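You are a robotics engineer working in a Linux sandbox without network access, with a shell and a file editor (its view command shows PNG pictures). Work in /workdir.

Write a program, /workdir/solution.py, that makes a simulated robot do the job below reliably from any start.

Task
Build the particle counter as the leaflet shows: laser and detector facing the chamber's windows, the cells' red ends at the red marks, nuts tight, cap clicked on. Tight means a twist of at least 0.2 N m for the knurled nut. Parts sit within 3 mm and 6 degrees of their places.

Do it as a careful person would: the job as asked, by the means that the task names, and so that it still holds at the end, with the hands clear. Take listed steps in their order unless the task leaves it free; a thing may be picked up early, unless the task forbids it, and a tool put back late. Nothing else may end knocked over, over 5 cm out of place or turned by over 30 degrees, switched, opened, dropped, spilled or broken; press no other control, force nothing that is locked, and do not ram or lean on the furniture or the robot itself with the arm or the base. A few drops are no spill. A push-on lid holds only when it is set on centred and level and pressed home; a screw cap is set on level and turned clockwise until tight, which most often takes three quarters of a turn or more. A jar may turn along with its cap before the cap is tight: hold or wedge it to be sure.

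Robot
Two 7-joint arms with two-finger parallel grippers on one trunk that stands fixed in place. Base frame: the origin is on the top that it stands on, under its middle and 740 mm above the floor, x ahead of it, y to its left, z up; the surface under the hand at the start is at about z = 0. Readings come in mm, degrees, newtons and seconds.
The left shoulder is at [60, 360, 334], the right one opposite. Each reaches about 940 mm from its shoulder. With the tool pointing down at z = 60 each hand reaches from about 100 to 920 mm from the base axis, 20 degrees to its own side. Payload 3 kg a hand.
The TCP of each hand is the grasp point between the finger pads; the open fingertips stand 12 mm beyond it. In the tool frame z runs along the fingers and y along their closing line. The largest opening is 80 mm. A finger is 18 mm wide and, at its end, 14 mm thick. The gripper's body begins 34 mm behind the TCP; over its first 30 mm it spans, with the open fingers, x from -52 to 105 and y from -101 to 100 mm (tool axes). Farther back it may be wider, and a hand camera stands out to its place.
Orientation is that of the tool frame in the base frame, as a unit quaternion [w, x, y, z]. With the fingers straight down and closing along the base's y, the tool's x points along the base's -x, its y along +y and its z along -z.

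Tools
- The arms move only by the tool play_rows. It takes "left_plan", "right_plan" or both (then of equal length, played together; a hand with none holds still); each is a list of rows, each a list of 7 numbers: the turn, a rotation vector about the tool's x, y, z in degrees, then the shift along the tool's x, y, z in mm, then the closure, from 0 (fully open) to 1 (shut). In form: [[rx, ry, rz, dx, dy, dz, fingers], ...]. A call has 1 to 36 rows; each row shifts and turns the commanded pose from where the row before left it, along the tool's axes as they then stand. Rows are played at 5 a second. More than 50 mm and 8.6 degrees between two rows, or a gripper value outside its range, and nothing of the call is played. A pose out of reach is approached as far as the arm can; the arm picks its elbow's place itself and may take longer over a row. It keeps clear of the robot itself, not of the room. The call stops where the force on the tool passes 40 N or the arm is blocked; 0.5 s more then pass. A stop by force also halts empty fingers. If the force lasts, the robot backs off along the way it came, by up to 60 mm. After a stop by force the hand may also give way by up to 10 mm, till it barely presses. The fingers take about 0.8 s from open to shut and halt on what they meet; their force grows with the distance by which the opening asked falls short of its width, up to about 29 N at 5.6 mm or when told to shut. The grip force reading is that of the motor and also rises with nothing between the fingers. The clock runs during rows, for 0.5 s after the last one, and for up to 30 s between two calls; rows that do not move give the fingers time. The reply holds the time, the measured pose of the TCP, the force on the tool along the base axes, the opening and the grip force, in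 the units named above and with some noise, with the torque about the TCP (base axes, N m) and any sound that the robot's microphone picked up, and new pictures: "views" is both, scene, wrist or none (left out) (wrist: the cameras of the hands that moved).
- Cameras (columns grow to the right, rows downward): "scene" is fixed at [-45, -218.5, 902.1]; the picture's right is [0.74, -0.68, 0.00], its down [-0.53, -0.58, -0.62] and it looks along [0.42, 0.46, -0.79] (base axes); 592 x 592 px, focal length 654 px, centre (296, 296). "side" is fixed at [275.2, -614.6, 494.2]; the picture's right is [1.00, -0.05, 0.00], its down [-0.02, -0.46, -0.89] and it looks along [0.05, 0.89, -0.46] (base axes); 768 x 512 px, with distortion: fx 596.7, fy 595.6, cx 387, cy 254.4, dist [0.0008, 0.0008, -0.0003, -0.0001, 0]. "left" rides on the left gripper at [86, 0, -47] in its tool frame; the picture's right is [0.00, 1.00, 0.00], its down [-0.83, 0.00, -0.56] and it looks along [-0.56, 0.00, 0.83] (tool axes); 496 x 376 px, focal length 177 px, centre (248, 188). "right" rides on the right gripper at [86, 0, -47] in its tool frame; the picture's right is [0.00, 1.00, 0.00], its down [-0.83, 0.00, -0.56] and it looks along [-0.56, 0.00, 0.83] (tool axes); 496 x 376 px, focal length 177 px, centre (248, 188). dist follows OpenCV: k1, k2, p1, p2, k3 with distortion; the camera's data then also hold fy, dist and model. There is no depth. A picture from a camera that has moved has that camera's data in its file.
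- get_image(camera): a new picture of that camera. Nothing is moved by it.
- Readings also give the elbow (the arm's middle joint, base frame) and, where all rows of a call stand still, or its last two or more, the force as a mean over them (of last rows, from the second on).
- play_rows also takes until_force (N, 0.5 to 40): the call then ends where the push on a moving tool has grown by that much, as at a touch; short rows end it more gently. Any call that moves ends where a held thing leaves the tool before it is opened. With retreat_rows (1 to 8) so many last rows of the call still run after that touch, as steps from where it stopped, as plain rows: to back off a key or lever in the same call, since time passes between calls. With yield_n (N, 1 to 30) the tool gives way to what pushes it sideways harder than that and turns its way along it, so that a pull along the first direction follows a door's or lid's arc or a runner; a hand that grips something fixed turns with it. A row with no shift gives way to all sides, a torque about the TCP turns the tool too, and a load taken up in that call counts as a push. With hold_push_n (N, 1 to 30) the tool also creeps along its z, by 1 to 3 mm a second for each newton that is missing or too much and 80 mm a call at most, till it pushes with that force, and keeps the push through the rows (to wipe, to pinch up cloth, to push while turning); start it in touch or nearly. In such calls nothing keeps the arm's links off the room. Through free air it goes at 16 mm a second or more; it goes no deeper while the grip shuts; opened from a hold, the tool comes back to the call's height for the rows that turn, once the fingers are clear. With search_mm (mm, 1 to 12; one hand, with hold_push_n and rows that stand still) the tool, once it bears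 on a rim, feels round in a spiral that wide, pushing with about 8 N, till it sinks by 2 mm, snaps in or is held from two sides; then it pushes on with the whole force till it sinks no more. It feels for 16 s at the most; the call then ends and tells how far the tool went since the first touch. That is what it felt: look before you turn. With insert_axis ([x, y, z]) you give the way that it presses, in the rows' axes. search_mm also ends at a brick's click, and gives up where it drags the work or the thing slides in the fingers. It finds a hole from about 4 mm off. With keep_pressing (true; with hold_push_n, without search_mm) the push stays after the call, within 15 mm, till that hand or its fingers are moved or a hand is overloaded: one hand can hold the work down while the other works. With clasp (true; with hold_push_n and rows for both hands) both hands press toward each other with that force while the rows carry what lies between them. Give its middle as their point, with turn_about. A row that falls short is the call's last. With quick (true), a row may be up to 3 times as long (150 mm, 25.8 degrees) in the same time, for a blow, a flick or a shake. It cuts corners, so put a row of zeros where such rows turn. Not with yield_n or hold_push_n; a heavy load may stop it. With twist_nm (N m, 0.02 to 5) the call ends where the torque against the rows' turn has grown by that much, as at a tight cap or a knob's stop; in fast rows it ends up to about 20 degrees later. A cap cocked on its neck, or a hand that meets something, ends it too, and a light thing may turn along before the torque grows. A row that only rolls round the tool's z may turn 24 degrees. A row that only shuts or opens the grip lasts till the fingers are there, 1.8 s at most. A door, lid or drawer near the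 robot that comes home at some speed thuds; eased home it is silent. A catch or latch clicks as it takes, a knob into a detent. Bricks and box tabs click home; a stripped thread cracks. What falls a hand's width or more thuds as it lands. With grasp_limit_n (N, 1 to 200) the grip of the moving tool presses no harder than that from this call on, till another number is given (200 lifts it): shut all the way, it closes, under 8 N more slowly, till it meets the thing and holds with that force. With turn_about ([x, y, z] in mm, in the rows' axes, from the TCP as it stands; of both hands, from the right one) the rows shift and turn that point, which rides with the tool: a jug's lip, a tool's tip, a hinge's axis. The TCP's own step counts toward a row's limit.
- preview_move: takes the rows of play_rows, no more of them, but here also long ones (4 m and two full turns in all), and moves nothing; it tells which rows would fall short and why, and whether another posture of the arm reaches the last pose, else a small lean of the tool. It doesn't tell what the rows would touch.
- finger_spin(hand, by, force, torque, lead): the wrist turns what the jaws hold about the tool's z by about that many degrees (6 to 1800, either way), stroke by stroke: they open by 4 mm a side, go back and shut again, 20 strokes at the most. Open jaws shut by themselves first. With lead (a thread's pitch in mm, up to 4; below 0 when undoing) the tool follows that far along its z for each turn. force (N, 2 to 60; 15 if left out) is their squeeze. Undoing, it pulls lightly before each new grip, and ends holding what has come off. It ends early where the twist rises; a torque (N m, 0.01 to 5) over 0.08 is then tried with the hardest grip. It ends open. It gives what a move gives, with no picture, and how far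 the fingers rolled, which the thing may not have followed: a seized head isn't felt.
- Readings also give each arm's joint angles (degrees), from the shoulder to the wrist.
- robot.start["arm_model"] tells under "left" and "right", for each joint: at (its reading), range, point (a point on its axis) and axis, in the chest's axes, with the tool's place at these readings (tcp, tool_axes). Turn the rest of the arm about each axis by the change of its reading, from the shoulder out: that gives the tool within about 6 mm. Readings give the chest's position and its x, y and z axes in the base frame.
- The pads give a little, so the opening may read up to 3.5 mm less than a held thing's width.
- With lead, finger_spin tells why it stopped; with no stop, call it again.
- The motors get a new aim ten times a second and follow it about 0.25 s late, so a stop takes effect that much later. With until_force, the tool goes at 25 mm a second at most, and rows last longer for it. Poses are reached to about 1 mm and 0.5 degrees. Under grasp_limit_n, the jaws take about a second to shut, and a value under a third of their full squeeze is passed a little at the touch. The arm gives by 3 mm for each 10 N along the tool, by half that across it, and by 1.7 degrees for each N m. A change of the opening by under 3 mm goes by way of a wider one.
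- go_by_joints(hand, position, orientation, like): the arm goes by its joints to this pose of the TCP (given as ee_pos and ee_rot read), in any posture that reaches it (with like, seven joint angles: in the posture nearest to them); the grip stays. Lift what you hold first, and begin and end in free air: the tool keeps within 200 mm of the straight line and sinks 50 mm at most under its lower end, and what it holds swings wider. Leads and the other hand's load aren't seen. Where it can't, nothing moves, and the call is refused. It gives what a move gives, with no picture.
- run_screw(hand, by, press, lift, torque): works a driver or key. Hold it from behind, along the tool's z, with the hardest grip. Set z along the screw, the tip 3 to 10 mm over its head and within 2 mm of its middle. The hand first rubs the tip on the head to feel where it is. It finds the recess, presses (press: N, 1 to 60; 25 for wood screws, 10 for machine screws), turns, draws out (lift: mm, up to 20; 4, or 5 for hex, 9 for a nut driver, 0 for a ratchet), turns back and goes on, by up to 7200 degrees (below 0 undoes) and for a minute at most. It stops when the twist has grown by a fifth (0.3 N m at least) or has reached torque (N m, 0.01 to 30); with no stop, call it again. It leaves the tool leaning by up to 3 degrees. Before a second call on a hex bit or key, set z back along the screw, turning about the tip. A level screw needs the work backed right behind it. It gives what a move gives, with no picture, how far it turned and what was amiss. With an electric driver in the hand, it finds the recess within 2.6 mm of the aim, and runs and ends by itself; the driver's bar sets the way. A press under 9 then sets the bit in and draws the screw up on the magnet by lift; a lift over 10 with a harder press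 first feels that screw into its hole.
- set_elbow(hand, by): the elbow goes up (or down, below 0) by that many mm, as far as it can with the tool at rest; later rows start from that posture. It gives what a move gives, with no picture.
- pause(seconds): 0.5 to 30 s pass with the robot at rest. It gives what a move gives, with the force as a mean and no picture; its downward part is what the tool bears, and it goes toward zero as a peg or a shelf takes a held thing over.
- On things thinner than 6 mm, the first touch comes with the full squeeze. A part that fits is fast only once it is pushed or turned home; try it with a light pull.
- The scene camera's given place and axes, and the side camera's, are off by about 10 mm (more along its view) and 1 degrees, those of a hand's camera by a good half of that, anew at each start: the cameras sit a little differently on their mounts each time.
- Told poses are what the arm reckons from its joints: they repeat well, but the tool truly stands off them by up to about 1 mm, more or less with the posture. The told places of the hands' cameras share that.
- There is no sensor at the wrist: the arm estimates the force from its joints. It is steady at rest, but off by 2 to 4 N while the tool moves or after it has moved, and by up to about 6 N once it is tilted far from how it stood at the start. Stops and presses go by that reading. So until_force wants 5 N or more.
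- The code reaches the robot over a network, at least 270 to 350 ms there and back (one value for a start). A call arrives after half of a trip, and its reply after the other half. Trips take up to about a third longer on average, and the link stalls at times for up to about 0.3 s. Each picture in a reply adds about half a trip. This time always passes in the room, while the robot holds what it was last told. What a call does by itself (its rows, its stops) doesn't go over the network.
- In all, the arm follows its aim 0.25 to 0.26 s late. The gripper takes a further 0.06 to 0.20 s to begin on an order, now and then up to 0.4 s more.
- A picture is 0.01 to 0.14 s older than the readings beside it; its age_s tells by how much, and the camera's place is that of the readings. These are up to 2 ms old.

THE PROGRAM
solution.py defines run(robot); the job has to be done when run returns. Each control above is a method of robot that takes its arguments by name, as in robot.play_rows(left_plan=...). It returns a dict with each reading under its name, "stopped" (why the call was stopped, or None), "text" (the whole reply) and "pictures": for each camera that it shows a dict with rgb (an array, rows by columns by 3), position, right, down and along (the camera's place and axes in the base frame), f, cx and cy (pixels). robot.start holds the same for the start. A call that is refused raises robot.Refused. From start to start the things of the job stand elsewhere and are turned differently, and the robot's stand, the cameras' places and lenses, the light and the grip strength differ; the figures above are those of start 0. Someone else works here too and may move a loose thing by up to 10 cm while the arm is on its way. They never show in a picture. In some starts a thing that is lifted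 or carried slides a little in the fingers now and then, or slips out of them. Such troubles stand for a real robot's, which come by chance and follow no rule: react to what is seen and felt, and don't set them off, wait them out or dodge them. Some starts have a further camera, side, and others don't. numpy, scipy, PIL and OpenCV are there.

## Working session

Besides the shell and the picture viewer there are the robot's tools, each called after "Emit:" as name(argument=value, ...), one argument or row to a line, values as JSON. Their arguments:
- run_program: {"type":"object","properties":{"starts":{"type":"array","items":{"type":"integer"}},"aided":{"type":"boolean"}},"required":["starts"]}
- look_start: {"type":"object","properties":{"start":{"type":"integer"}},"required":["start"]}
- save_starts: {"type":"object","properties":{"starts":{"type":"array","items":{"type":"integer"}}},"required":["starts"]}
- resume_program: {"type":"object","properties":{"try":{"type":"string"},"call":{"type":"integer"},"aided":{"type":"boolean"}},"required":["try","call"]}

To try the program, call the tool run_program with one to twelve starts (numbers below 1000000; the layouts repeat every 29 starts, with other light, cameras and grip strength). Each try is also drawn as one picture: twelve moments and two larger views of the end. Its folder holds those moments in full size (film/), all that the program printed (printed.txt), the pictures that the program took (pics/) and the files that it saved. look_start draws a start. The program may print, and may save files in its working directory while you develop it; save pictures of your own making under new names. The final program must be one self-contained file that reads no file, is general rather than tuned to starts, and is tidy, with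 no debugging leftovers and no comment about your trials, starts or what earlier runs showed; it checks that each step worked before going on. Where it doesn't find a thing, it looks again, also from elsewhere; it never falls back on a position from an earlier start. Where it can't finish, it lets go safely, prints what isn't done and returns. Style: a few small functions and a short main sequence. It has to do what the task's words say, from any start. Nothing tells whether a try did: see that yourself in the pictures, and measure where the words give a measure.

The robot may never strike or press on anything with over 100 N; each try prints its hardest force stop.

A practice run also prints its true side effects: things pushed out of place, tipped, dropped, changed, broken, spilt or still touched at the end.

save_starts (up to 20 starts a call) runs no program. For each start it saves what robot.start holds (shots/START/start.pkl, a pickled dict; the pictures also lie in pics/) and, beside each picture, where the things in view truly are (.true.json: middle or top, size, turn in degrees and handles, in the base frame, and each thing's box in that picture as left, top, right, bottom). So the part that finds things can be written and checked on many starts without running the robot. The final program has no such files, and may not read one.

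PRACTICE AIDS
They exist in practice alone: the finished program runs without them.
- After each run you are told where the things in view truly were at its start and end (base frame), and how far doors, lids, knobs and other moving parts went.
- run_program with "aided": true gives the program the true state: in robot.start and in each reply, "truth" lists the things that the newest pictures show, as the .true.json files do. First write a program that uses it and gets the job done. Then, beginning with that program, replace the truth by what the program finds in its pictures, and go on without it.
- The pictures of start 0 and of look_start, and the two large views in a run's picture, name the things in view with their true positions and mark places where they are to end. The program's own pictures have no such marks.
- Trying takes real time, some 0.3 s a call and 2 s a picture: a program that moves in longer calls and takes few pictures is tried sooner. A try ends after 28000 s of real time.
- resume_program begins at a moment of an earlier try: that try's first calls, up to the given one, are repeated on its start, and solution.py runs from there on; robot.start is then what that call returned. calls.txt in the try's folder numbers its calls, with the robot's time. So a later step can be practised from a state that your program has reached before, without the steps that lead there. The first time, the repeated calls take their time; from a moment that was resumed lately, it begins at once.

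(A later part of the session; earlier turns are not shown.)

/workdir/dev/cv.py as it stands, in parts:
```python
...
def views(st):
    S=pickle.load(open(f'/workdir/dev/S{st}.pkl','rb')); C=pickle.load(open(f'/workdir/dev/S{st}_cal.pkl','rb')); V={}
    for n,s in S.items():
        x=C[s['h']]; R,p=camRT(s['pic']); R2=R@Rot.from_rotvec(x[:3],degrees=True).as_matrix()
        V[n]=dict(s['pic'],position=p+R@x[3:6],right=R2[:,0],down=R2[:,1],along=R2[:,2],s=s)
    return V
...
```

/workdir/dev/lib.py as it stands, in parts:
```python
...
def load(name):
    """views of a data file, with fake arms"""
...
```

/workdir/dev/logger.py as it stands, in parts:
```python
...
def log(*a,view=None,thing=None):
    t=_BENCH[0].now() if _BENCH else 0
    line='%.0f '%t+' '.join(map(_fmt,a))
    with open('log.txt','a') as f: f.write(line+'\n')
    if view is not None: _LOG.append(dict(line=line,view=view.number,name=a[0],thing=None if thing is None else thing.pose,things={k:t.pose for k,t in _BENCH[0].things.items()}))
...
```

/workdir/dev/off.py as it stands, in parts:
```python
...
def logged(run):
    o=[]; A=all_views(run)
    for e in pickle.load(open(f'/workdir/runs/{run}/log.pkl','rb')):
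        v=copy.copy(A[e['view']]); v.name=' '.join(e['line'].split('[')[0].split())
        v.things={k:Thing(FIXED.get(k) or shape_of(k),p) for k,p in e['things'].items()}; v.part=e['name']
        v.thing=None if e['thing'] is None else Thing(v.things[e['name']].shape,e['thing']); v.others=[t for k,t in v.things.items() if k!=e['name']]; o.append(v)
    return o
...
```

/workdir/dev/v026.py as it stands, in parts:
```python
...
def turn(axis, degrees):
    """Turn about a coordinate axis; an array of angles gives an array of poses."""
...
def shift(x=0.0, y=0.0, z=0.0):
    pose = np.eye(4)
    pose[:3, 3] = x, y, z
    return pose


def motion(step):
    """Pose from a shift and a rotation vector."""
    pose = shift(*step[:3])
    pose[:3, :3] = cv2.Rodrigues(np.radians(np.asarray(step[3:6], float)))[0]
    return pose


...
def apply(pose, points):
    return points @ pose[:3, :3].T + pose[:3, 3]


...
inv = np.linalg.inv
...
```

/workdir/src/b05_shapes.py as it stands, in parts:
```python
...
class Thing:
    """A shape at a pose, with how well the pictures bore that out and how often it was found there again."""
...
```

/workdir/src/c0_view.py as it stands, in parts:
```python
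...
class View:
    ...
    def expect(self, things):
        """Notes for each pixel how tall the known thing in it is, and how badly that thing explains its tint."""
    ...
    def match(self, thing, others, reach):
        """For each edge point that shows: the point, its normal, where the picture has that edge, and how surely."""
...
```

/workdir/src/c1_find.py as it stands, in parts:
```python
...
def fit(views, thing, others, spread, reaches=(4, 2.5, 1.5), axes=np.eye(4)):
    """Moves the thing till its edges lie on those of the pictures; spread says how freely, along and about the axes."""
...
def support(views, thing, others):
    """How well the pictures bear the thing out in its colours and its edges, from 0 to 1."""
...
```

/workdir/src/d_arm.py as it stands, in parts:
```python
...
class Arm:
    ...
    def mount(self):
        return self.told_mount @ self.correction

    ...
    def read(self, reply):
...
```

```bash
cd /workdir && cat src/e_plan.py src/f0_grip.py; cat dev/logger.py dev/off.py dev/t56.py; cat dev/E dev/L
```

```text
# ---------------------------------------------------------------- room to move

LIFT = 55


def rough(pose):
    return tuple((pose[:3] * (10, 10, 10, 0.06)).round().flat)


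class Room:
    """The free room of one arm among the things, the walls and the other arm."""

    def __init__(self, arm, other, things, plate):
        self.arm, self.other, self.known = arm, other, {}
        points = np.vstack([apply(thing.pose, thing.shape.points) for thing in things])
        self.tree = cKDTree(points[points[:, Z] > 20])
        points = np.vstack([points, *(apply(thing.pose, KEEP_OFF.points) for thing in things if thing.shape is ARM_FOOT)])
        self.points = np.array(points.T, np.float32, order="C")
        self.walls = plate.pose[:2, 3] + (BENCH_BACK, BENCH_END)
        self.slabs = [thing.shape.planes[0] @ inv(thing.pose) for thing in things if thing.shape in (PLATE, LEAFLET)]

    def around(self, pose):
        """The same room, for a hand that stays near that place."""
        room = copy.copy(self)
        room.points = within(self.points, pose[:3, 3] - (220, 220, pose[Z, 3] - 0.5), pose[:3, 3] + 220)
        return room

    def hand_gap(self, pose, boxes, below=0.0):
        return self.hand_gaps(pose, boxes, below).min()

    def hand_gaps(self, pose, boxes, below=0.0):
        """Room round each box of the hand; what lies lower than its lowest point by more than below doesn't count."""
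        reach = apply(pose, corners(boxes))
        near = within(self.points, reach.min(0) - (20, 20, below), reach.max(0) + 20)
        near = np.float32(pose[:3, :3].T) @ (near - np.float32(pose[:3, 3:]))
        near = within(near, boxes[:, 0].min(0) - 20, boxes[:, 1].max(0) + 20)
        gaps = np.minimum(box_distance(boxes, near), 20) - 2 * (boxes[:, 1, Z] < -25)
        sunk = reach[:, Z].min() < 0 or any((slab[:, :3] @ reach.T + slab[:, 3:]).max(0).min() < 0 for slab in self.slabs)
        return np.minimum(gaps, -1 if sunk else (self.walls - reach[:, :2]).min() - 3)

    def arm_gaps(self, joints):
        """Least room round the arm's links, for rows of joint angles."""
        spheres = self.arm.links(joints)[1]
        centres, radii = spheres[:, LINKS, :3], spheres[:, LINKS, 3]
        room = np.min([self.tree.query(centres, distance_upper_bound=110)[0], (self.walls - centres[..., :2]).min(-1),
                       centres[..., Z] - 30], 0) - radii
        return np.min([room.min(1), sphere_gaps(spheres[:, FAR_END], spheres[:, NEAR_END]) - 6,
                       sphere_gaps(spheres[:, MOVING], self.other) - 6], 0).clip(None, 50)

    def posture(self, pose, near=None, pull=200):
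        """The cost and joint angles of the best clear posture for the pose."""
        joints = self.arm.postures(pose)
        if not len(joints):
            return np.inf, None
        cost = self.arm.strain(joints) + (0 if near is None else (np.abs(joints - near).max(1) / pull) ** 2)
        joints, cost = joints[np.argsort(cost)[:80]], np.sort(cost)[:80]
        gaps = self.arm_gaps(joints)
        cost = np.where(gaps > 0, cost + (np.minimum(gaps - 25, 0) / 15) ** 2, np.inf)
        return cost.min(), joints[cost.argmin()] if np.isfinite(cost.min()) else None

    def working_posture(self, pose):
        """The cost and joint angles of a posture over the pose, from which the tool can go straight down to it."""
        key = rough(pose)
            strain, joints = self.posture(shift(z=LIFT) @ pose, self.arm.joints)
            if strain < 30:
                strain = max(strain, self.posture(pose, joints, 15)[0] - 0.5)
            failures = sum(max(np.divide(gap(pose, other), (20, 18))) < 1 for other in self.arm.failed)
            self.known[key] = strain + 6 * failures, joints

    def gap_at(self, joints, boxes):
        return min(self.arm_gaps(joints)[0], self.hand_gap(self.arm.links(joints)[0][0], boxes, 20))

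    def is_clear(self, start, goal, boxes):
        """Whether the arm can go straight from one posture to the other."""
        line = np.linspace(start, goal, int(np.abs(goal - start).max() / 4) + 4)
        arm, poses = self.arm_gaps(line), self.arm.links(line)[0]
        lowest = (poses[:, Z, :3] @ corners(boxes).T).min(1) + poses[:, Z, 3]
        if arm.min() < min(arm[0] - 3, arm[-1] - 3, 15) or lowest.min() < min(lowest[0], lowest[-1], 75) - 8:
            return False
        ends = np.minimum([self.hand_gap(pose, boxes, 20) for pose in poses[[0, -1]]], 12) - 1.5
        away = [norm(poses[:, :3, 3] - pose[:3, 3]) / 10 + end for pose, end in zip(poses[[0, -1]], ends)]
        wanted = np.minimum(np.min(away, 0), 15)
        return all(self.hand_gap(pose, boxes, 20) > gap_ for pose, gap_ in zip(poses[1:-1], wanted[1:-1]))

    def exits(self, joints, boxes):
        """The posture, and those above and in front of it that can be reached straight from it."""
        pose, inward = self.arm.links(joints)[0][0], np.sign(self.arm.shoulder[Y])
        steps = [(0, 0, 50), (0, 0, 120), (0, 0, 220), (-80, 0, 120), (90, 0, 30), (150, 0, 130), (120, 120 * inward, 90)]
        moved = [self.posture(shift(*step) @ pose, joints, 25)[1] for step in steps
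                 if self.hand_gap(shift(*step) @ pose, boxes, 20) > 3]
        return [[]] + [[via] for via in moved if via is not None and self.is_clear(joints, via, boxes)]

    def routes(self, start, goal, boxes):
        """Clear lists of postures from the start to the goal, the shortest first."""
        if self.is_clear(start, goal, boxes):
            yield [goal]
        high = [np.r_[joints[0], PARKED[1:6], joints[6]] for joints in (start, goal)]
        ends = list(itertools.product(self.exits(start, boxes), self.exits(goal, boxes)))
        for middle in [], [(high[0] + high[1]) / 2], high, [PARKED]:
            if any(self.gap_at(via, boxes) < 10 for via in middle):
                continue
            ways = [([start, *a][-1:] + middle + [*b, goal][:1], a + middle + b + [goal]) for a, b in ends]
            ways.sort(key=lambda way: np.sum(np.abs(np.diff([start, *way[1]], axis=0))[:, :6].max(1) + 10))
            clear = (way for across, way in ways
                     if len(way) > 1 and all(self.is_clear(*leg, boxes) for leg in zip(across, across[1:])))
            yield from itertools.islice(clear, 2)
        yield from itertools.islice(self.detours(start, goal, boxes), 2)

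    def detours(self, start, goal, boxes):
        """Routes from two random trees of postures that grow toward each other."""
        random, trees = np.random.default_rng(0), ([[start]], [[goal]])
        for near, far in [trees, trees[::-1]] * 500:
            target = PARKED + random.normal(size=7) * (70, 40, 50, 40, 70, 50, 100)
            way = min(near, key=lambda way: norm(way[-1] - target) + 300 * random.random())
            step = unit(unit(target - way[-1]) + random.normal(size=7) / 4) * random.choice((10, 25, 60))
            via = np.clip(way[-1] + step, *(self.arm.limits + (5, -5)).T)
            if self.gap_at(via, boxes) > min(self.gap_at(way[-1], boxes), 15) and self.is_clear(way[-1], via, boxes):
                near.append([*way, via])
                meeting = min(far, key=lambda other: norm(other[-1] - via))
                if self.is_clear(via, meeting[-1], boxes):
                    yield self.shortened([*way, via, *meeting[::-1]][::1 if near is trees[0] else -1], boxes)

    def shortened(self, way, boxes):
        """The postures after the first, without those that can be skipped."""
        if len(way) < 2:
            return []
        k = next(k for k in range(len(way) - 1, 0, -1) if k == 1 or self.is_clear(way[0], way[k], boxes))
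        return [way[k], *self.shortened(way[k:], boxes)]

    def travel(self, joints, pose, boxes):
        """Brings the arm into the posture, which gives the pose, by a clear way."""
        for _ in range(2):
            start = self.arm.joints
            for way in self.routes(start, joints, boxes):
                if all(self.leg(via, pose if via is joints else None) for via in way):
                    return
                if start is not self.arm.joints:
                    break
        raise NoWay("the %s arm finds no way" % self.arm.side)

    def leg(self, joints, pose=None, splits=4):
        """One straight way of the joints; the robot takes a wide curve only in pieces, and a tight one only by rows."""
        pose = self.arm.links(joints)[0][0] if pose is None else pose
        try:
            self.arm.swing(joints, pose)
            return True
        except self.arm.robot.Refused:
            if np.abs(joints - self.arm.joints).max() < 25:
                return self.arm.slide(pose, 80)
            return splits > 0 and self.leg((self.arm.joints + joints) / 2, None, splits - 1) and self.leg(joints, pose, splits - 1)

    def reach(self, options, boxes):
        """Goes to the best of several (cost, pose) that it can reach; tells whether it did."""
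        ranked = []
        for cost, pose in sorted(options, key=lambda option: option[0]):
            if len(ranked) > 2 and cost > sorted(entry[0] for entry in ranked)[2]:
                break
            strain, joints = self.posture(pose, self.arm.joints)
            if strain < 7 and self.hand_gap(pose, boxes, 20) > 10:
                ranked.append((cost + strain, joints, pose))
        for _, joints, pose in sorted(ranked, key=lambda entry: entry[0])[:3]:
            with contextlib.suppress(NoWay):
                self.travel(joints, pose, boxes)
                return True
        return False


def viewpoints(arm, point, distance, azimuth, dip, leeway=75):
    """(cost, tool pose) for looking at the point, about from that direction."""
    return [((swing / 30) ** 2 + (tilt / 12) ** 2 + (farther / 50) ** 2,
             shift(*point) @ turn(Z, azimuth + swing) @ turn(Y, dip + tilt) @ shift(-distance - farther)
             @ turn(Y, 90) @ turn(Z, 90) @ inv(arm.mount))
            for swing in range(-leeway, leeway + 1, 15) for tilt in (-24, -12, 0, 12) for farther in (0, 50, 100)]


# ---------------------------------------------------------------- grips
# Pairs of faces that the pads can hold: their middle, the part's axis that runs from one to the other,
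# their distance, and their half extents across that axis.

FACES = {
    "chamber": [((0, 0, 23), axis, 44 + 2 * (axis == Z), 21, 21) for axis in (X, Y, Z)],
    "laser": [((0, 0, 18), X, 25.6, 17, 17), ((0, -4.1, 24), Y, 43.8, 5, 5), ((0, 0, 18), Z, 36, 12, 17)],
    **{name: [((0, 0, 32), X, 34, 4, 10), ((0, 0, 38), Y, 8, 12, 4), ((0, 0, 21), Z, 42, 17, 4)] for name in RACK_PLACES},
    "sleeve": [((0, 0, 17.1), Y, 26, 0, 5.6), ((0, 0, 11.4), Z, 22.8, 6, 6)],
    "jet": [((0, 0, 19.4), Y, 15.6, 0, 5.9), ((0, 0, 20), Z, 40, 2, 2)],
    "cap": [((0, 0, 7), Y, 13.8, 0, 7)],
    "cell": [((0, 0, 9), X, 17.8, 12, 0), ((0, 0, 9), Y, 64, 5, 5)],
    "spacer": [((0, 0, 7), Y, 14.8, 0, 7)],
    "capsule": [((0, 0, 30), Y, 24.3, 0, 13), ((0, 0, 27.5), Z, 55, 2, 2)],
    "pump": [((0, 0, 13), X, 43.7, 11, 13), ((0, 0, 13), Y, 23.7, 16, 13), ((9.2, 0, 22), Z, 43.8, 8, 8)],
    "board": [((9, 0, 6.6), Y, 33.8, 10.7, 5.1), ((9, 5, 6.6), X, 21.4, 8, 5.1)],
    "nut": [((0, 0, 10), Y, 26.7, 0, 4), ((0, 0, 7), Z, 14.1, 6, 6)],
}

Grip = collections.namedtuple("Grip", "cost pose width face most")
Stop = collections.namedtuple("Stop", "cost pose opening joints")
Plan = collections.namedtuple("Plan", "cost arm grip start end")


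def covered(face, poses):
    """The share of a face's points that the pads cover, for tool poses."""
    u, _, z = np.moveaxis((face - poses[..., None, :3, 3]) @ poses[..., :3, :3], -1, 0)
    return (ndtr(8.5 - np.abs(u)) * ndtr(9 - np.abs(z - 2.5))).mean(-1)


def grips_on(middle, axis, width, *extents):
    """Grips on a pair of faces from all round: the best for each depth, as far as the pads still hold."""
    frame = shift(*middle) @ (turn(Z, 90), np.eye(4), turn(X, 90))[axis]
    face = apply(frame, np.array([(u, 0, z) for u, z in itertools.product(*(np.linspace(-e, e, 11) for e in extents))]))
    offsets = np.array([[shift(aside, 0, -back) for aside in (0, -3, 3, -6, 6)] for back in np.arange(0, 33, 1.5)])
    leans = np.add.outer([0, 90, 180, 270], [0, 15, 25, 35, 45, 55, 65, 75]).ravel()
    poses = (frame @ turn(Y, leans) @ DOWN)[:, None, None] @ offsets
    most = covered(face, poses).max()
    held = covered(face, poses) / most
    costs = 6 * (1 - held) ** 2 + 0.05 * np.arange(5) + 0.002 * np.abs(offsets[..., Z, 3] + 12) + 2.5 * (width < 10)
    useful = (held > 0.2) & (costs <= costs.min(-1, keepdims=True) + np.ptp(extents) * 0.1 * (np.arange(5) > 2))
    return [Grip(cost, pose, width, face, most) for cost, pose in zip(costs[useful], poses[useful])]


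def is_clear_of(shape, grip):
    return box_distance(hand_boxes(grip.width + 3), apply(inv(grip.pose), shape.edge_points).T).min() > 0.8


@functools.lru_cache(None)
def grips(kind):
    """The ways to hold a part, as tool poses in its frame."""
    shape, found = SHAPES[kind], []
    for face in FACES[kind]:
        turned = inv(shift(*face[0])) @ shape.symmetries @ shift(*face[0])
        flips = HALF[:1 if (turned[:, face[1], face[1]] < -0.99).any() else 2]
        found += [grip._replace(pose=grip.pose @ flip) for grip in grips_on(*face) for flip in flips]
    return [grip for grip in found if is_clear_of(shape, grip)]


def variants(shape, pose):
    """The poses that look like this one; a round part is first rolled about its axis till its x is level."""
    if len(shape.symmetries) <= 2:
        return pose @ shape.symmetries
    rolled = pose @ shape.symmetries[:360]
    step = 15 if np.ptp(rolled[:, Z, X]) < 0.5 else 9
    return rolled[np.argmin(np.abs(rolled[:, Z, X]) - 0.02 * rolled[:, X, X])] @ shape.symmetries[::step]


def slant(poses):
    """How awkwardly tool poses lean."""
    usable = (poses[..., Z, Z] < -0.36) & (np.abs(poses[..., Z, Y]) < 0.47)
    return np.where(usable, (1 + poses[..., Z, Z]) * 9 + 16 * poses[..., Z, Y] ** 2, np.inf)


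def working_gaps(room, pose, width):
    """The room round the fingers and round the whole hand, as it comes down to the pose and shuts."""
    boxes = hand_boxes(width + 5, width)
    gaps = room.hand_gaps(shift(z=-1.2) @ pose, boxes)
    if gaps[:6].min() > -1 and gaps.min() > -4:
        gaps = np.minimum(gaps, room.hand_gaps(shift(z=LIFT) @ pose, boxes))
    return gaps[:6].min(), gaps.min()


def stops(room, poses, width, most, limit, least=0.3):
    """The tool poses at which the hand has room to work, the cheapest first; the body's margin may be used up."""
    found = []
    for cost, pose in zip(slant(poses), poses):
        if cost < limit:
            fingers, hand = working_gaps(room, pose, width)
            if min(fingers, hand + 3) > least:
                cost += max(1 - hand / 7, 0) ** 2 * 3 + max(-hand, 0) * 2
                found.append(Stop(cost, pose, min(width + np.clip(2.5 + fingers, 5, most), 80), None))
< truncated lines 270-279 >
...ingers, hand = working_gaps(room, place @ grip.pose, grip.width)
        return min(fingers, hand + 2, 30 * (covered(grip.face, grip.pose) / grip.most - 0.2), 30 - slant(place @ grip.pose))

    seeds = [(place, grip) for grip in grips(kind)[::2] for place in starts[slant(starts @ grip.pose) < 30]]
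    seeds = {tuple((2 * (place @ grip.pose)[:3, Z]).round()) + ((place @ grip.pose)[Z, X] > 0,): (place, grip)
             for place, grip in sorted(seeds, key=lambda seed: ease(*seed))}
    for best in sorted(seeds.values(), key=lambda seed: -ease(*seed))[:10]:
        for scale in np.geomspace(2, 0.4, 8):
            place, grip = best
            turns = np.int32(random.normal(size=40) * 3 * scale) % 360 * (len(shape.symmetries) > 2)
            steps = random.normal(size=(40, 6)) * (1, 0, 1, 0, 2, 0) * scale
            best = max(best, *((place @ shape.symmetries[k], grip._replace(pose=grip.pose @ motion(step)))
                               for k, step in zip(turns, steps)), key=lambda seed: ease(*seed))
        place, grip = best
        if ease(place, grip) > 0 and is_clear_of(shape, grip):
            found.append(grip._replace(cost=0, pose=inv(starts[0]) @ place @ grip.pose))
    return found


def best_stop(room, options, limit):
    """The cheapest stop, counting the arm's posture over it and at it."""
    best = Stop(limit, None, None, None)
    for stop in options:
        if stop.cost < best.cost:
            strain, joints = room.working_posture(stop.pose)
            if stop.cost + strain < best.cost:
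                best = stop._replace(cost=stop.cost + strain, joints=joints)
    return best


def all_variants(kind, poses):
    return np.vstack([variants(SHAPES[kind], pose) for pose in poses])


def best_plan(rooms, kind, start, goals, ways, limit=25):
    """The arm, the grip and the tool poses that bring a part from its start to one of the goals."""
    starts, ends = all_variants(kind, [start]), all_variants(kind, goals)
    here, there = rooms[0].around(start), rooms[0].around(goals[0])
    ranked = [(grip.cost + slant(starts @ grip.pose).min() + slant(ends @ grip.pose).min(), grip) for grip in ways]
    best, enough = Plan(limit, None, None, None, None), limit
    for least, grip in sorted(ranked, key=lambda entry: entry[0]):
        if least > enough:
            break
        last = stops(there, ends @ grip.pose, grip.width, 12, best.cost - grip.cost)
        first = last and stops(here, starts @ grip.pose, grip.width, 20, best.cost - grip.cost - last[0].cost)
        for room in rooms if first else []:
            begin = best_stop(room, first, best.cost - grip.cost - last[0].cost)
            if begin.joints is not None:
                end = best_stop(room, last, best.cost - grip.cost - begin.cost)
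                if end.joints is not None:
                    best = Plan(grip.cost + begin.cost + end.cost, room.arm, grip, begin, end)
                    enough = min(enough, (least + best.cost - 0.5) / 2)
    return best if best.arm else None


import re,pickle,time,traceback
np.set_printoptions(suppress=True,linewidth=200)
_LOG=[]; _T0=time.time()
def _fmt(a):
    if isinstance(a,(np.ndarray,list,tuple)) and len(a) and not isinstance(a[0],str): return '['+' '.join('%.1f'%x for x in np.ravel(a))+']'
    if isinstance(a,(float,np.floating)): return '%.2f'%a
    return re.sub(r'stopped in row \d+ \(\w+ hand\): ','',str(a)).replace('the force on the tool changed by as much as was asked','F')[:40].split(';')[0]
_BENCH=[]
def log(*a,view=None,thing=None):
    t=_BENCH[0].now() if _BENCH else 0
    line='%.0f '%t+' '.join(map(_fmt,a))
    with open('log.txt','a') as f: f.write(line+'\n')
    if view is not None: _LOG.append(dict(line=line,view=view.number,name=a[0],thing=None if thing is None else thing.pose,things={k:t.pose for k,t in _BENCH[0].things.items()}))
_vi=View.__init__
_VIEWS=[]
_TRUTH=[]
def _init(self,arm,picture):
    _vi(self,arm,picture); self.number=len(_VIEWS); _TRUTH.append(arm.reply.get('truth'))
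    _VIEWS.append(dict(png=cv2.imencode('.png',np.uint8(picture['rgb']))[1],told=self.told,arm=arm,opening=self.opening,f=self.focal,t=arm.reply['t'],side=arm.side))
View.__init__=_init
Bench.now=lambda self:max(a.reply['t'] for a in self.arms)
_bi=Bench.__init__
def _binit(self,robot): _bi(self,robot); _BENCH[:]=[self]
Bench.__init__=_binit
def save_state(b,name):
    pickle.dump(dict(things={k:t.pose for k,t in b.things.items()},arms=[dict(offset=a.offset,told_offset=a.told_offset,told_mount=a.told_mount,correction=a.correction,closure=a.closure) for a in b.arms]),open(name,'wb'))
def load_state(b,name):
    S=pickle.load(open(name,'rb')); sh=dict(rack=RACK,leaflet=LEAFLET,neighbour=NEXT_KIT); b.plate.pose=S['things']['plate']; b.things['plate']=b.plate
    for k,p in S['things'].items():
        if k not in b.things: b.things[k]=Thing(sh.get(k) or shape_of(k),p)
    for a,d in zip(b.arms,S['arms']): a.__dict__.update(d); a.read(a.robot.start); a.aim=a.pose
def finish():
    pickle.dump([dict(v,arm=None,pose=shift(*v['arm'].told_offset)@v['told']@v['arm'].correction,mount=v['arm'].mount) for v in _VIEWS],open('views.pkl','wb'))
    pickle.dump(_LOG,open('log.pkl','wb')); print('real %.0f s, cpu %.0f s'%(time.time()-_T0,time.process_time()))

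_sw=Arm.swing
def _swing(self,joints,pose):
    j0=self.joints; res='ok'
    try: _sw(self,joints,pose)
    except self.robot.Refused as e: res='refused '+str(e)[:40].replace(' ','_'); raise
    except Trouble: res='stopped'; log('STOPPED',self.side,j0.round(),joints.round(),self.joints.round()); heard(self); raise
    finally:
        with open('swings.txt','a') as f: f.write(' '.join([self.side]+['%.1f'%x for x in np.r_[j0,joints,self.joints]]+[res])+'\n')
Arm.swing=_swing
def resumed(robot,path):
    robot.start['pictures']={h:robot.get_image(camera=h)['pictures'][h] for h in('left','right')}
    b=Bench(robot); load_state(b,'/workdir/runs/'+path+'.pkl'); return b
def heard(arm):
    extra=[l for l in arm.reply['text'].split('\n') if not l.startswith(('t:','left_','right_','chest','left joints allow','right joints allow')) and 'changed by as much' not in l]
    with open('log.txt','a') as f:
        for l in extra:
            if l.strip(): f.write('      > '+l[:260]+'\n')
    return ''

_fa=Bench.find_all
def _find_all(self,views): _fa(self,views); save_state(self,'found.pkl'); log('found',len(views))
Bench.find_all=_find_all
_ps=persist
def persist(b,step,name):
    _ps(b,step,name)
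    if step is not clear_away: b.arms[0].robot.pause(seconds=0.5); save_state(b,name.replace(' ','')+('t' if step is tighten else '')+'.pkl'); log(name,'DONE',step.__name__)
_sv=Bench.survey
def _survey(self): _sv(self); save_state(self,'survey.pkl'); log('surveyed')
Bench.survey=_survey
_run=run
def run(robot):
    try: _run(robot)
    except Exception: traceback.print_exc(-3)
    finally: finish()
def go_on(robot,path,names):
    b=resumed(robot,path)
    try:
        for name in names:
            persist(b,install,name)
            if kind_of(name)=='nut': persist(b,tighten,name)
    except Exception: traceback.print_exc(-3)
    finally: finish()
exec(open('/workdir/dev/lib.py').read())
import json
for f in sorted(glob.glob('/workdir/src/[f-k]*.py')): exec(compile(open(f).read(),f,'exec'),globals())
class FakeRobot:
    def __init__(s,start): s.start=start
def offline(n):
    """Bench and views of a recorded survey"""
    F=pickle.load(open(f'/workdir/dev/{n}.pkl','rb')); b=Bench(FakeRobot(F['start'])); A={a.side:a for a in b.arms}; V=[]
    for d in F['D']:
        a=A[d['side']]; a.pose=d['pose']; a.opening=d['opening']; v=View(a,d['pic']); v.name=d['name']; v.raw=d['pic']['rgb']; V.append(v)
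    b.plate.pose,_=find_plate(V[:2]); first=True
    for a in b.arms[::-1]:
        W=[v for v in V if v.arm is a and v.name[:3]=='cal']; a.align(W); pose=calibrate(a,W,b.plate.pose)
        if first: b.plate.pose=shift(*pose[:2,3])@turn(Z,step_of(pose)[5]); first=False
        a.shift_frame(b.plate.pose[:3,3]-pose[:3,3]); a.joints=PARKED
    b.things.update(plate=b.plate,neighbour=Thing(NEXT_KIT,b.plate.pose))
    b.things['leaflet']=find_leaflet(V[:2],b.plate,b.others())
    return b,V,F['start']['truth']
def mosaic(V,y0,z=8,s=1.0):
    x,y=np.meshgrid(np.arange(680,-20,-s),np.arange(y0+600,y0-600,-s),indexing='ij'); P=np.stack([x,y,0*x+z],-1); best=np.full(x.shape,1e9); im=np.zeros(x.shape+(3,),'u1')
    for v in V:
        px=v.pixels(P); c,r=np.moveaxis(np.int32(px.clip(0,v.size-1)+.5),-1,0); d=norm(P-v.pose[:3,3]); q=d*(d/v.pose[2,3])**2
        ok=v.inside(px)&(v.tops[r,c]<900)&(q<best); im[ok]=sample(v.raw,px)[ok]; best[ok]=q[ok]
    return im
def with_things(n):
    b,V,tr=offline(n)
    for k,p in pickle.load(open(f'/workdir/dev/{n}_things.pkl','rb')).items():
        if k not in b.things: b.things[k]=Thing(RACK if k=='rack' else shape_of(k),p)
    return b,V,tr
class LogArm:
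    told_offset=np.zeros(3); correction=np.eye(4); pose=None
def logged_old(run):
    o=[]
    for e in pickle.load(open(f'/workdir/runs/{run}/log.pkl','rb')):
        a=LogArm(); a.mount=e['mount']; a.opening=e['opening']; P=e['pose']
        v=View(a,dict(rgb=e['rgb'],f=176.6,cx=248,cy=188,position=P[:3,3],right=P[:3,0],down=P[:3,1],along=P[:3,2])); v.raw=e['rgb']; v.name=' '.join(e['line'].split('[')[0].split())
        sh=dict(rack=RACK,leaflet=LEAFLET,neighbour=NEXT_KIT,plate=PLATE,post=POST,left=ARM_FOOT,right=ARM_FOOT)
        v.things={k:Thing(sh.get(k) or shape_of(k),p) for k,p in e['things'].items()}; v.part=e['name']
        v.thing=None if e['thing'] is None else Thing(v.things[e['name']].shape,e['thing']); v.others=[t for k,t in v.things.items() if k!=e['name']]; o.append(v)
    return o
FIXED=dict(rack=RACK,leaflet=LEAFLET,neighbour=NEXT_KIT,plate=PLATE,post=POST,left=ARM_FOOT,right=ARM_FOOT)
def all_views(run):
    o=[]
    for e in pickle.load(open(f'/workdir/runs/{run}/views.pkl','rb')):
        a=LogArm(); a.mount=e['mount']; a.opening=e['opening']; P=e['pose']; rgb=cv2.imdecode(e['png'],1)
        v=View(a,dict(rgb=rgb,f=e['f'],cx=248,cy=188,position=P[:3,3],right=P[:3,0],down=P[:3,1],along=P[:3,2])); v.raw=rgb; v.t=e['t']; v.name='%.0f'%v.t; o.append(v)
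    return o
def logged(run):
    o=[]; A=all_views(run)
    for e in pickle.load(open(f'/workdir/runs/{run}/log.pkl','rb')):
        v=copy.copy(A[e['view']]); v.name=' '.join(e['line'].split('[')[0].split())
        v.things={k:Thing(FIXED.get(k) or shape_of(k),p) for k,p in e['things'].items()}; v.part=e['name']
        v.thing=None if e['thing'] is None else Thing(v.things[e['name']].shape,e['thing']); v.others=[t for k,t in v.things.items() if k!=e['name']]; o.append(v)
    return o
def show(V,n=5,size=300,mm=None,gain=1.2): out([over(v,[v.thing],mm or v.thing.shape.radius*2.2+25,size,gain,v.others) for v in V],n)
def state(run,name,start):
    st=pickle.load(open(f'/workdir/shots/{start%29}/start.pkl','rb')); b=Bench(FakeRobot(st)); S=pickle.load(open(f'/workdir/runs/{run}/{name}.pkl','rb'))
    sh=dict(rack=RACK,leaflet=LEAFLET,neighbour=NEXT_KIT); b.plate.pose=S['things']['plate']; b.things['plate']=b.plate
    for k,p in S['things'].items():
        if k not in b.things: b.things[k]=Thing(sh.get(k) or shape_of(k),p)
    for a in b.arms: a.joints=PARKED
    return b
def pic_views(run,start,last):
    """survey views of an old run, from its pics folder"""
    S=pickle.load(open(f'/workdir/runs/{run}/survey.pkl','rb')); o=[]
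    for f in sorted(glob.glob(f'/workdir/runs/{run}/pics/*.json')):
        k,side=f.split('/')[-1][:-5].split('_')
        if side not in('left','right') or not 0<int(k)<=last: continue
        d=S['arms'][side=='right']; a=LogArm(); a.told_offset=d['told_offset']; a.correction=d['correction']; a.mount=d['told_mount']@d['correction']; a.opening=80
        p=json.load(open(f)); p['rgb']=cv2.imread(f[:-4]+'png')[...,::-1].copy(); v=View(a,p); v.raw=p['rgb']; v.name=k+side[0]; o.append(v)
    return o
def truth_of(start):
    tr={}
    for f in glob.glob(f'/workdir/shots/{start%29}/**/*.true.json',recursive=True):
        j=json.load(open(f)); j=j if isinstance(j,list) else j.get('things')
        for t in j: tr[t['name'],tuple(t['centre'])]=t
    return list(tr.values())
def dataset(key):
    D=pickle.load(open(f'/workdir/dev/D/{key}.pkl','rb')); V=[]
    for k,e in enumerate(D['views']):
        a=LogArm(); a.mount=e['mount']; a.opening=e['opening']; P=e['pose']; rgb=cv2.imdecode(e['png'],1)
        v=View(a,dict(rgb=rgb,f=e['f'],cx=248,cy=188,position=P[:3,3],right=P[:3,0],down=P[:3,1],along=P[:3,2])); v.raw=rgb; v.name=f'{key}:{k}'; V.append(v)
    b=Bench(FakeRobot(pickle.load(open(f"/workdir/shots/{D['start']%29}/start.pkl",'rb')))); b.plate.pose=D['plate']
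    b.things.update(plate=b.plate,neighbour=Thing(NEXT_KIT,b.plate.pose),leaflet=Thing(LEAFLET,D['leaflet']))
    for a in b.arms: a.joints=PARKED
    return b,V[:D['n']],truth_of(D['start']),{k:[V[i] for i in c] for k,c in D['close'].items()}
KEYS=[f.split('/')[-1][:-4] for f in sorted(glob.glob('/workdir/dev/D/*_*.pkl'))]
def golden(key):
    b,V,tr,close=dataset(key)
    for k,p in pickle.load(open(f'/workdir/dev/G/{key}.pkl','rb')).items():
        if k not in b.things: b.things[k]=Thing(FIXED.get(k) or shape_of(k),p)
    return b,V,close
import glob,re,numpy as np,collections
D=collections.defaultdict(list); R=collections.defaultdict(list)
for f in sorted(glob.glob('runs/03[45]_*/log.txt')+glob.glob('runs/04*/log.txt')):
    L=[l for l in open(f) if l[0].isdigit()]; prev=''
    for i,l in enumerate(L):
        m=re.match(r'\d+ (.*) in hand (\S+) (\S+) (\S+) \[(.*)\]',l)
        if m and 'lifted' in L[i-1]:
            k=m[1].rstrip(' 12'); k='lens' if 'lens' in k else k; v=np.array(m[5].split(),float); D[k].append([v[0]*-.83+v[2]*.55,v[0]*.55+v[2]*.83,v[4]])
        m=re.match(r'\d+ (.*) seen (\S+) \[(.*)\]',l)
        if m and i+1<len(L) and 'DONE' in L[i+1]:
            k=m[1].rstrip(' 12'); k='lens' if 'lens' in k else k; v=np.array(m[3].split(),float); R[k].append([np.hypot(*v[:2]),abs(v[5])])
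for k,v in D.items():
    v=np.array(v); print('%-8s %3d'%(k,len(v)),*['%s %s'%(n,np.percentile(v[:,j],[0,10,50,90,100]).round(1)) for j,n in enumerate(['ray','across','tilt'])])
for k,v in R.items():
    v=np.array(v); print('%-8s %3d'%(k,len(v)),*[np.percentile(v[:,j],[50,90,100]).round(1) for j in range(2)],end=' | ')
#!/bin/sh
# events of runs
for r in "$@"; do echo "== $r refused $(grep -c refused /workdir/$r/swings.txt)"; grep -E "TROUBLE|no plan|SLID|STOPPED|not in the hand|pressed| end " /workdir/$r/log.txt | grep -v "cap pressed None\|^ " | sed 's/it sank and bears again, or is held from/sank/; s/\] \[.*//' | uniq | cut -c1-90 | tr '\n' '|'; echo; done
#!/bin/sh
# L run from to [grep -v pattern]
awk -v a=$2 -v b=$3 '/^[0-9]/{t=$1} t>=a && t<=b' /workdir/runs/$1/log.txt | uniq | grep -v "lifted None\|commanded pose is now\| seat \[\|${4:-zzzz}" | sed 's/-0\.0\b/0/g; s/\b0\.0\b/0/g' | cut -c1-150
```

```bash
cd /workdir && cat > dev/t57.py <<'E'
import glob,re,numpy as np
for f in sorted(glob.glob('runs/03[0-9]_*/log.txt')+glob.glob('runs/04*/log.txt')):
    L=[l.rstrip() for l in open(f) if l[0].isdigit()]
    for i,l in enumerate(L):
        if l.endswith('SLID'):
            m=re.match(r'(\d+) (.*) in hand (\S+) (\S+) (\S+) \[(.*)\]',L[i-1]); v=np.array(m[6].split(),float)
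            sl=[x for x in L[:i] if ' down ' in x][-1].split('slant')[-1]
            nxt=[x for x in L[i:i+8] if 'lowered' in x or 'pressed' in x]
            o=' '.join(re.sub(r'.*(lowered|pressed) (\S+).*?\[(.*?)\].*',r'\1[\3]',x)[0]+re.sub(r'.*?\[(.*?)\].*',r'[\1]',x) for x in nxt[:2])
            print(f[5:8]+f[14:-8],m[1],m[2].replace(' lens',''),m[3],m[5],'x%.1f z%.1f t%.0f'%(v[0],v[2],v[4]),'sl'+sl,o)
E
python dev/t57.py; python dev/t56.py
```

```text
034100 750 spacer 1 0.43 0.61 x-2.3 z1.1 t1 sl -0.97 l[0.2 0.0 -1.8]
03491 470 yellow 0.35 0.54 x-2.8 z1.4 t2 sl -1.00 l[0.3 -1.5 9.0] p[0.7 -5.2 -2.6]
03491 616 cell 1 0.46 0.70 x-1.7 z0.6 t-13 sl -1.00 l[0.7 0.2 -0.6]
03491 802 spacer 2 0.12 0.43 x-3.5 z3.3 t-2 sl -0.66 l[0.1 0.1 -4.5]
03491 1398 nut 2 0.21 0.39 x1.6 z-1.9 t3 sl -1.00 l[0.1 0.8 3.9] p[0.1 0.9 1.8]
035105 351 red 0.26 0.42 x0.5 z10.3 t4 sl -0.97 l[-0.3 0.3 -4.8]
035105 1286 nut 2 0.29 0.51 x1.8 z-1.8 t3 sl -1.00 l[0.1 1.2 1.6]
035107 567 cell 1 0.50 0.62 x-3.7 z2.4 t7 sl -0.93 l[0.5 0.1 -1.6]
035108 423 red 0.29 0.61 x-3.5 z1.7 t-1 sl -1.00 l[0.3 -1.7 -1.4]
035108 515 purple 0.44 0.64 x-3.6 z2.6 t3 sl -1.00 l[0.3 -2.6 -2.1]
035108 550 yellow 0.47 0.62 x-2.8 z2.2 t1 sl -1.00 l[0.3 0.4 11.2] p[0.5 -2.5 -1.8]
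035108 701 cell 1 0.30 0.41 x2.2 z-1.7 t0 sl -0.90 l[0.1 -0.4 11.8] p[-0.6 -1.4 0.5]
035109 296 laser 0.46 0.57 x1.0 z0.5 t-10 sl -1.00 l[0.3 -0.6 -0.4]
035109 299 laser 0.55 0.70 x-1.1 z0.2 t9 sl -1.00 l[0.3 -0.6 -0.4]
035109 358 red 0.34 0.45 x-2.4 z1.4 t4 sl -1.00 l[0.0 1.1 -0.8]
035109 604 cell 1 0.36 0.64 x-2.4 z1.3 t-1 sl -0.99 l[0.6 -1.4 -1.3]
035109 943 nut 1 0.21 0.45 x1.7 z-2.0 t3 sl -1.00 l[-0.2 -0.6 1.5]
037102 551 cap 0.28 0.46 x-0.8 z-0.8 t-9 sl -0.82 
038102 551 cap 0.35 0.49 x-0.8 z-0.7 t-9 sl -0.82 
038102 630 cap 0.41 0.52 x-0.0 z1.0 t10 sl -0.91 l[-0.1 0.1 -4.0]
039102 551 cap 0.30 0.47 x1.7 z-2.0 t0 sl -0.82 l[0.3 0.4 -0.1]
039102 738 spacer 1 0.01 0.15 x-1.3 z1.3 t-8 sl -0.57 l[0.3 -0.1 -3.0]
039102 746 spacer 1 0.16 0.31 x1.5 z0.2 t10 sl -0.57 l[0.3 -0.1 -3.0]
039102 913 spacer 1 0.02 0.17 x-1.5 z-0.0 t-8 sl -0.82 l[-0.0 0.3 -4.3]
040111 353 red 0.40 0.53 x-2.2 z2.0 t2 sl -1.00 l[-0.1 1.4 -1.8]
040111 385 blue 0.52 0.64 x-2.2 z1.7 t1 sl -1.00 l[-0.3 1.6 -1.6]
040111 417 green 0.31 0.53 x-3.1 z1.7 t2 sl -1.00 l[0.6 1.9 -1.7]
040111 478 yellow 0.54 0.65 x-2.0 z1.7 t1 sl -1.00 l[0.1 1.5 -1.7]
040111 879 nut 1 0.30 0.52 x1.7 z-1.9 t1 sl -0.97 l[0.1 -0.3 4.8] p[0.7 2.6 1.7]
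040114 320 laser 0.36 0.50 x3.9 z4.2 t13 sl -0.97 l[0.1 0.2 -4.3]
040114 323 laser 0.29 0.43 x-1.2 z3.2 t-11 sl -0.97 l[0.1 0.2 -4.3]
040114 1093 nut 1 0.41 0.63 x1.0 z-0.4 t6 sl -0.91 l[-0.1 -0.7 0.0]
040133 352 red 0.37 0.51 x-2.5 z1.8 t4 sl -1.00 l[0.4 1.8 -1.1]
040133 824 board 0.02 0.28 x1.7 z1.0 t13 sl -0.97 l[0.2 -1.0 1.0]
040133 890 nut 1 0.36 0.54 x2.1 z-1.8 t2 sl -1.00 l[0.5 0.8 1.6]
040133 1263 nut 2 0.41 0.59 x2.2 z-1.9 t2 sl -1.00 l[-0.1 -0.7 4.9] p[0.9 1.0 1.7]
04092 429 purple 0.49 0.65 x-2.1 z1.7 t1 sl -1.00 l[0.2 1.6 -1.4]
04094 357 green 0.45 0.60 x-2.4 z1.0 t1 sl -0.91 l[0.4 1.0 -2.2]
041121 245 white 0.36 0.52 x-1.2 z1.2 t5 sl -1.00 l[0.4 0.4 -0.9]
041121 626 spacer 2 0.42 0.61 x-2.3 z1.3 t-2 sl -0.97 l[0.8 0.6 -2.1]
041121 1129 nut 2 0.33 0.58 x2.0 z-2.0 t2 sl -1.00 l[0.3 -0.1 4.1] p[0.3 0.5 1.6]
04187 445 purple 0.52 0.65 x-2.0 z1.5 t1 sl -0.97 l[0.4 -1.2 -2.0]
04187 839 nut 1 0.28 0.50 x1.6 z-2.0 t2 sl -1.00 l[0.6 -0.1 4.4] p[0.0 -1.1 1.8]
04187 1340 nut 2 -0.02 0.21 x1.8 z-3.4 t-0 sl -1.00 l[0.5 -0.2 5.0] p[0.3 -1.1 2.5]
04188 336 red 0.28 0.53 x-2.1 z1.4 t-1 sl -1.00 l[0.3 -0.8 9.6] p[0.4 -1.4 -1.3]
04188 370 blue 0.37 0.57 x-3.2 z1.9 t3 sl -1.00 l[0.4 -1.4 -1.8]
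04188 468 yellow 0.46 0.59 x-2.6 z1.9 t1 sl -1.00 l[0.7 -1.6 -1.7]
04188 818 nut 1 0.42 0.53 x1.9 z-1.7 t2 sl -1.00 l[-0.2 0.3 4.7] p[-0.1 -1.3 1.8]
04189 574 cap 0.27 0.39 x4.2 z-2.3 t10 sl -0.97 l[0.7 -1.1 11.0] p[1.3 -6.0 11.1]
04189 1551 nut 2 0.26 0.56 x2.4 z-2.0 t1 sl -1.00 l[0.1 0.1 4.0] p[0.2 -0.1 1.8]
04190 285 red 0.35 0.54 x-3.2 z2.4 t4 sl -1.00 l[0.0 -1.4 7.5] p[-0.1 -4.8 -2.7]
04190 400 purple 0.54 0.68 x-2.5 z2.0 t2 sl -1.00 l[-0.0 -1.2 -1.9]
04190 435 yellow 0.51 0.63 x-2.6 z1.9 t2 sl -1.00 l[0.0 -1.2 7.9] p[-0.7 -3.0 -2.1]
04195 290 red 0.35 0.49 x-3.6 z1.8 t9 sl -0.97 l[-0.0 1.6 1.7]
jet       31 ray [-3.1 -1.5 -0.7  1.7  7.2] across [-0.7 -0.6 -0.3  0.5  1.2] tilt [-3.3 -2.3 -0.3  3.   5.8]
chamber   21 ray [-0.5 -0.3  0.2  0.6  0.8] across [-0.6 -0.5 -0.2  0.1  0.5] tilt [-0.7 -0.1  0.2  0.6  0.7]
laser     20 ray [-0.9 -0.6  0.3  1.1  1.7] across [-1.2 -0.4 -0.   1.1  5.6] tilt [-9.7 -1.3  0.   1.8 12.6]
lens     120 ray [0.3 1.  1.9 3.2 8.7] across [-0.7 -0.4 -0.1  0.3  8.8] tilt [-11.2  -0.4   0.6   2.6   8.9]
sleeve    19 ray [-1.7 -0.5  0.7  1.5  2.3] across [-0.8 -0.5 -0.2  0.1  0.2] tilt [-1.9 -1.7 -1.1 -0.6 -0.3]
cap       20 ray [-4.8 -1.5 -0.8  0.3  0.5] across [-0.7 -0.5 -0.2  0.3  0.4] tilt [-3.2 -2.3 -1.1  0.4  9.6]
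cell      41 ray [-2.8 -1.7 -1.   1.7  4.4] across [-0.6 -0.5 -0.2  0.1  0.7] tilt [-13.2  -0.1   0.8   1.5   6.9]
spacer    45 ray [-1.9  0.5  1.7  2.2  4.7] across [-0.6 -0.4 -0.2  0.2  0.8] tilt [-4.1 -0.2  2.4  3.9  4.7]
capsule   26 ray [-0.9 -0.1  0.8  1.4  1.6] across [-0.8 -0.6 -0.   0.1  0.6] tilt [-1.  -0.8 -0.2  0.1  1.5]
pump      20 ray [-0.1  0.4  0.6  1.4  1.7] across [-0.6 -0.4 -0.2  0.3  0.5] tilt [-1.3 -1.  -0.4  0.2  1.1]
board     18 ray [-0.9 -0.7 -0.1  0.9  1.6] across [-0.9 -0.7 -0.4 -0.1  1.8] tilt [-1.4 -1.   0.3  0.7 12.6]
nut       34 ray [-3.4 -2.8 -2.1 -1.3 -1. ] across [-1.8 -0.7 -0.5 -0.1  0.5] tilt [-0.5  0.4  2.6  3.2  6.8]
chamber   19 [0.5 0.9 1.9] [0.1 0.4 0.4] | laser     19 [0.7 0.9 1.1] [0.4 0.9 1.1] | lens     115 [0.4 0.8 2.1] [0.4 1.  4.2] | sleeve    19 [0.8 1.2 1.3] [0.2 0.4 0.5] | jet       18 [0.5 1.  1.4] [0.4 0.4 0.5] | cap       17 [0.9 1.3 1.5] [0.1 0.4 0.5] | cell      35 [0.9 1.3 2.4] [0.2 0.7 1.4] | spacer    33 [0.6 0.9 1.2] [0.3 0.5 0.5] | capsule   16 [0.6 0.9 1. ] [0.2 0.4 0.5] | pump      17 [0.5 1.  1.4] [0.5 1.  1.9] | board     17 [0.8 1.  1.2] [0.1 0.3 0.6] | nut       34 [0.4 0.7 1.9] [0.2 0.5 0.5] | 
```

```bash
cd /workdir && nproc && cat > dev/t58.py <<'E'
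exec(open('/workdir/dev/off.py').read())
import re,multiprocessing as mp
def one(run):
    o=[]
    L=pickle.load(open(f'/workdir/runs/{run}/log.pkl','rb'))
    try: V=logged(run)
    except Exception as e: return []
    for e,v in zip(L,V):
        m=re.match(r'(\d+) (.*) in hand (\S+) (\S+) (\S+) \[(.*)\]',e['line'])
        if not m: continue
        slid=np.array(m[6].split(),float); tool=v.pose@inv(v.arm.mount); shape=v.thing.shape; F=inv(tool)@v.thing.pose
        pose=inv(tool)@v.things[v.part].pose
        for _ in range(4):
            mid=shift(*apply(pose,shape.middle)); pose=inv(mid@motion(slid)@inv(mid))@F
        v.expect(v.others); R=[]
        for down,tilt,sp in [(d,0,0.05) for d in (0,4,8)]+[(d,t,8) for d in (0,4,8) for t in (0,-10,10)]:
            t=Thing(shape,tool@shift(*down*-tool[Z,:3])@turn(Y,tilt)@pose)
            fit([v],t,v.others,(3,.2,3,.2,sp,.2),(4,2.5,1.5),tool); R.append((support([v],t,v.others),inv(tool)@t.pose))
        o.append(dict(run=run,t=m[1],name=m[2],pose=pose,R=R,g=-tool[Z,:3],cam=v.arm.mount[:3,3],mid=shape.middle,still=float(m[3]),rad=shape.radius))
    return o
runs=[f.split('/')[-2] for f in sorted(glob.glob('runs/03[4-9]_*/views.pkl')+glob.glob('runs/04*/views.pkl'))]
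with mp.Pool() as p: O=sum(p.map(one,runs,1),[])
pickle.dump(O,open('dev/inhand.pkl','wb')); print(len(O))
E
time OMP_NUM_THREADS=1 python dev/t58.py
```

```text
2
482
real	1m48.890s
user	3m24.482s
sys	0m5.490s
```

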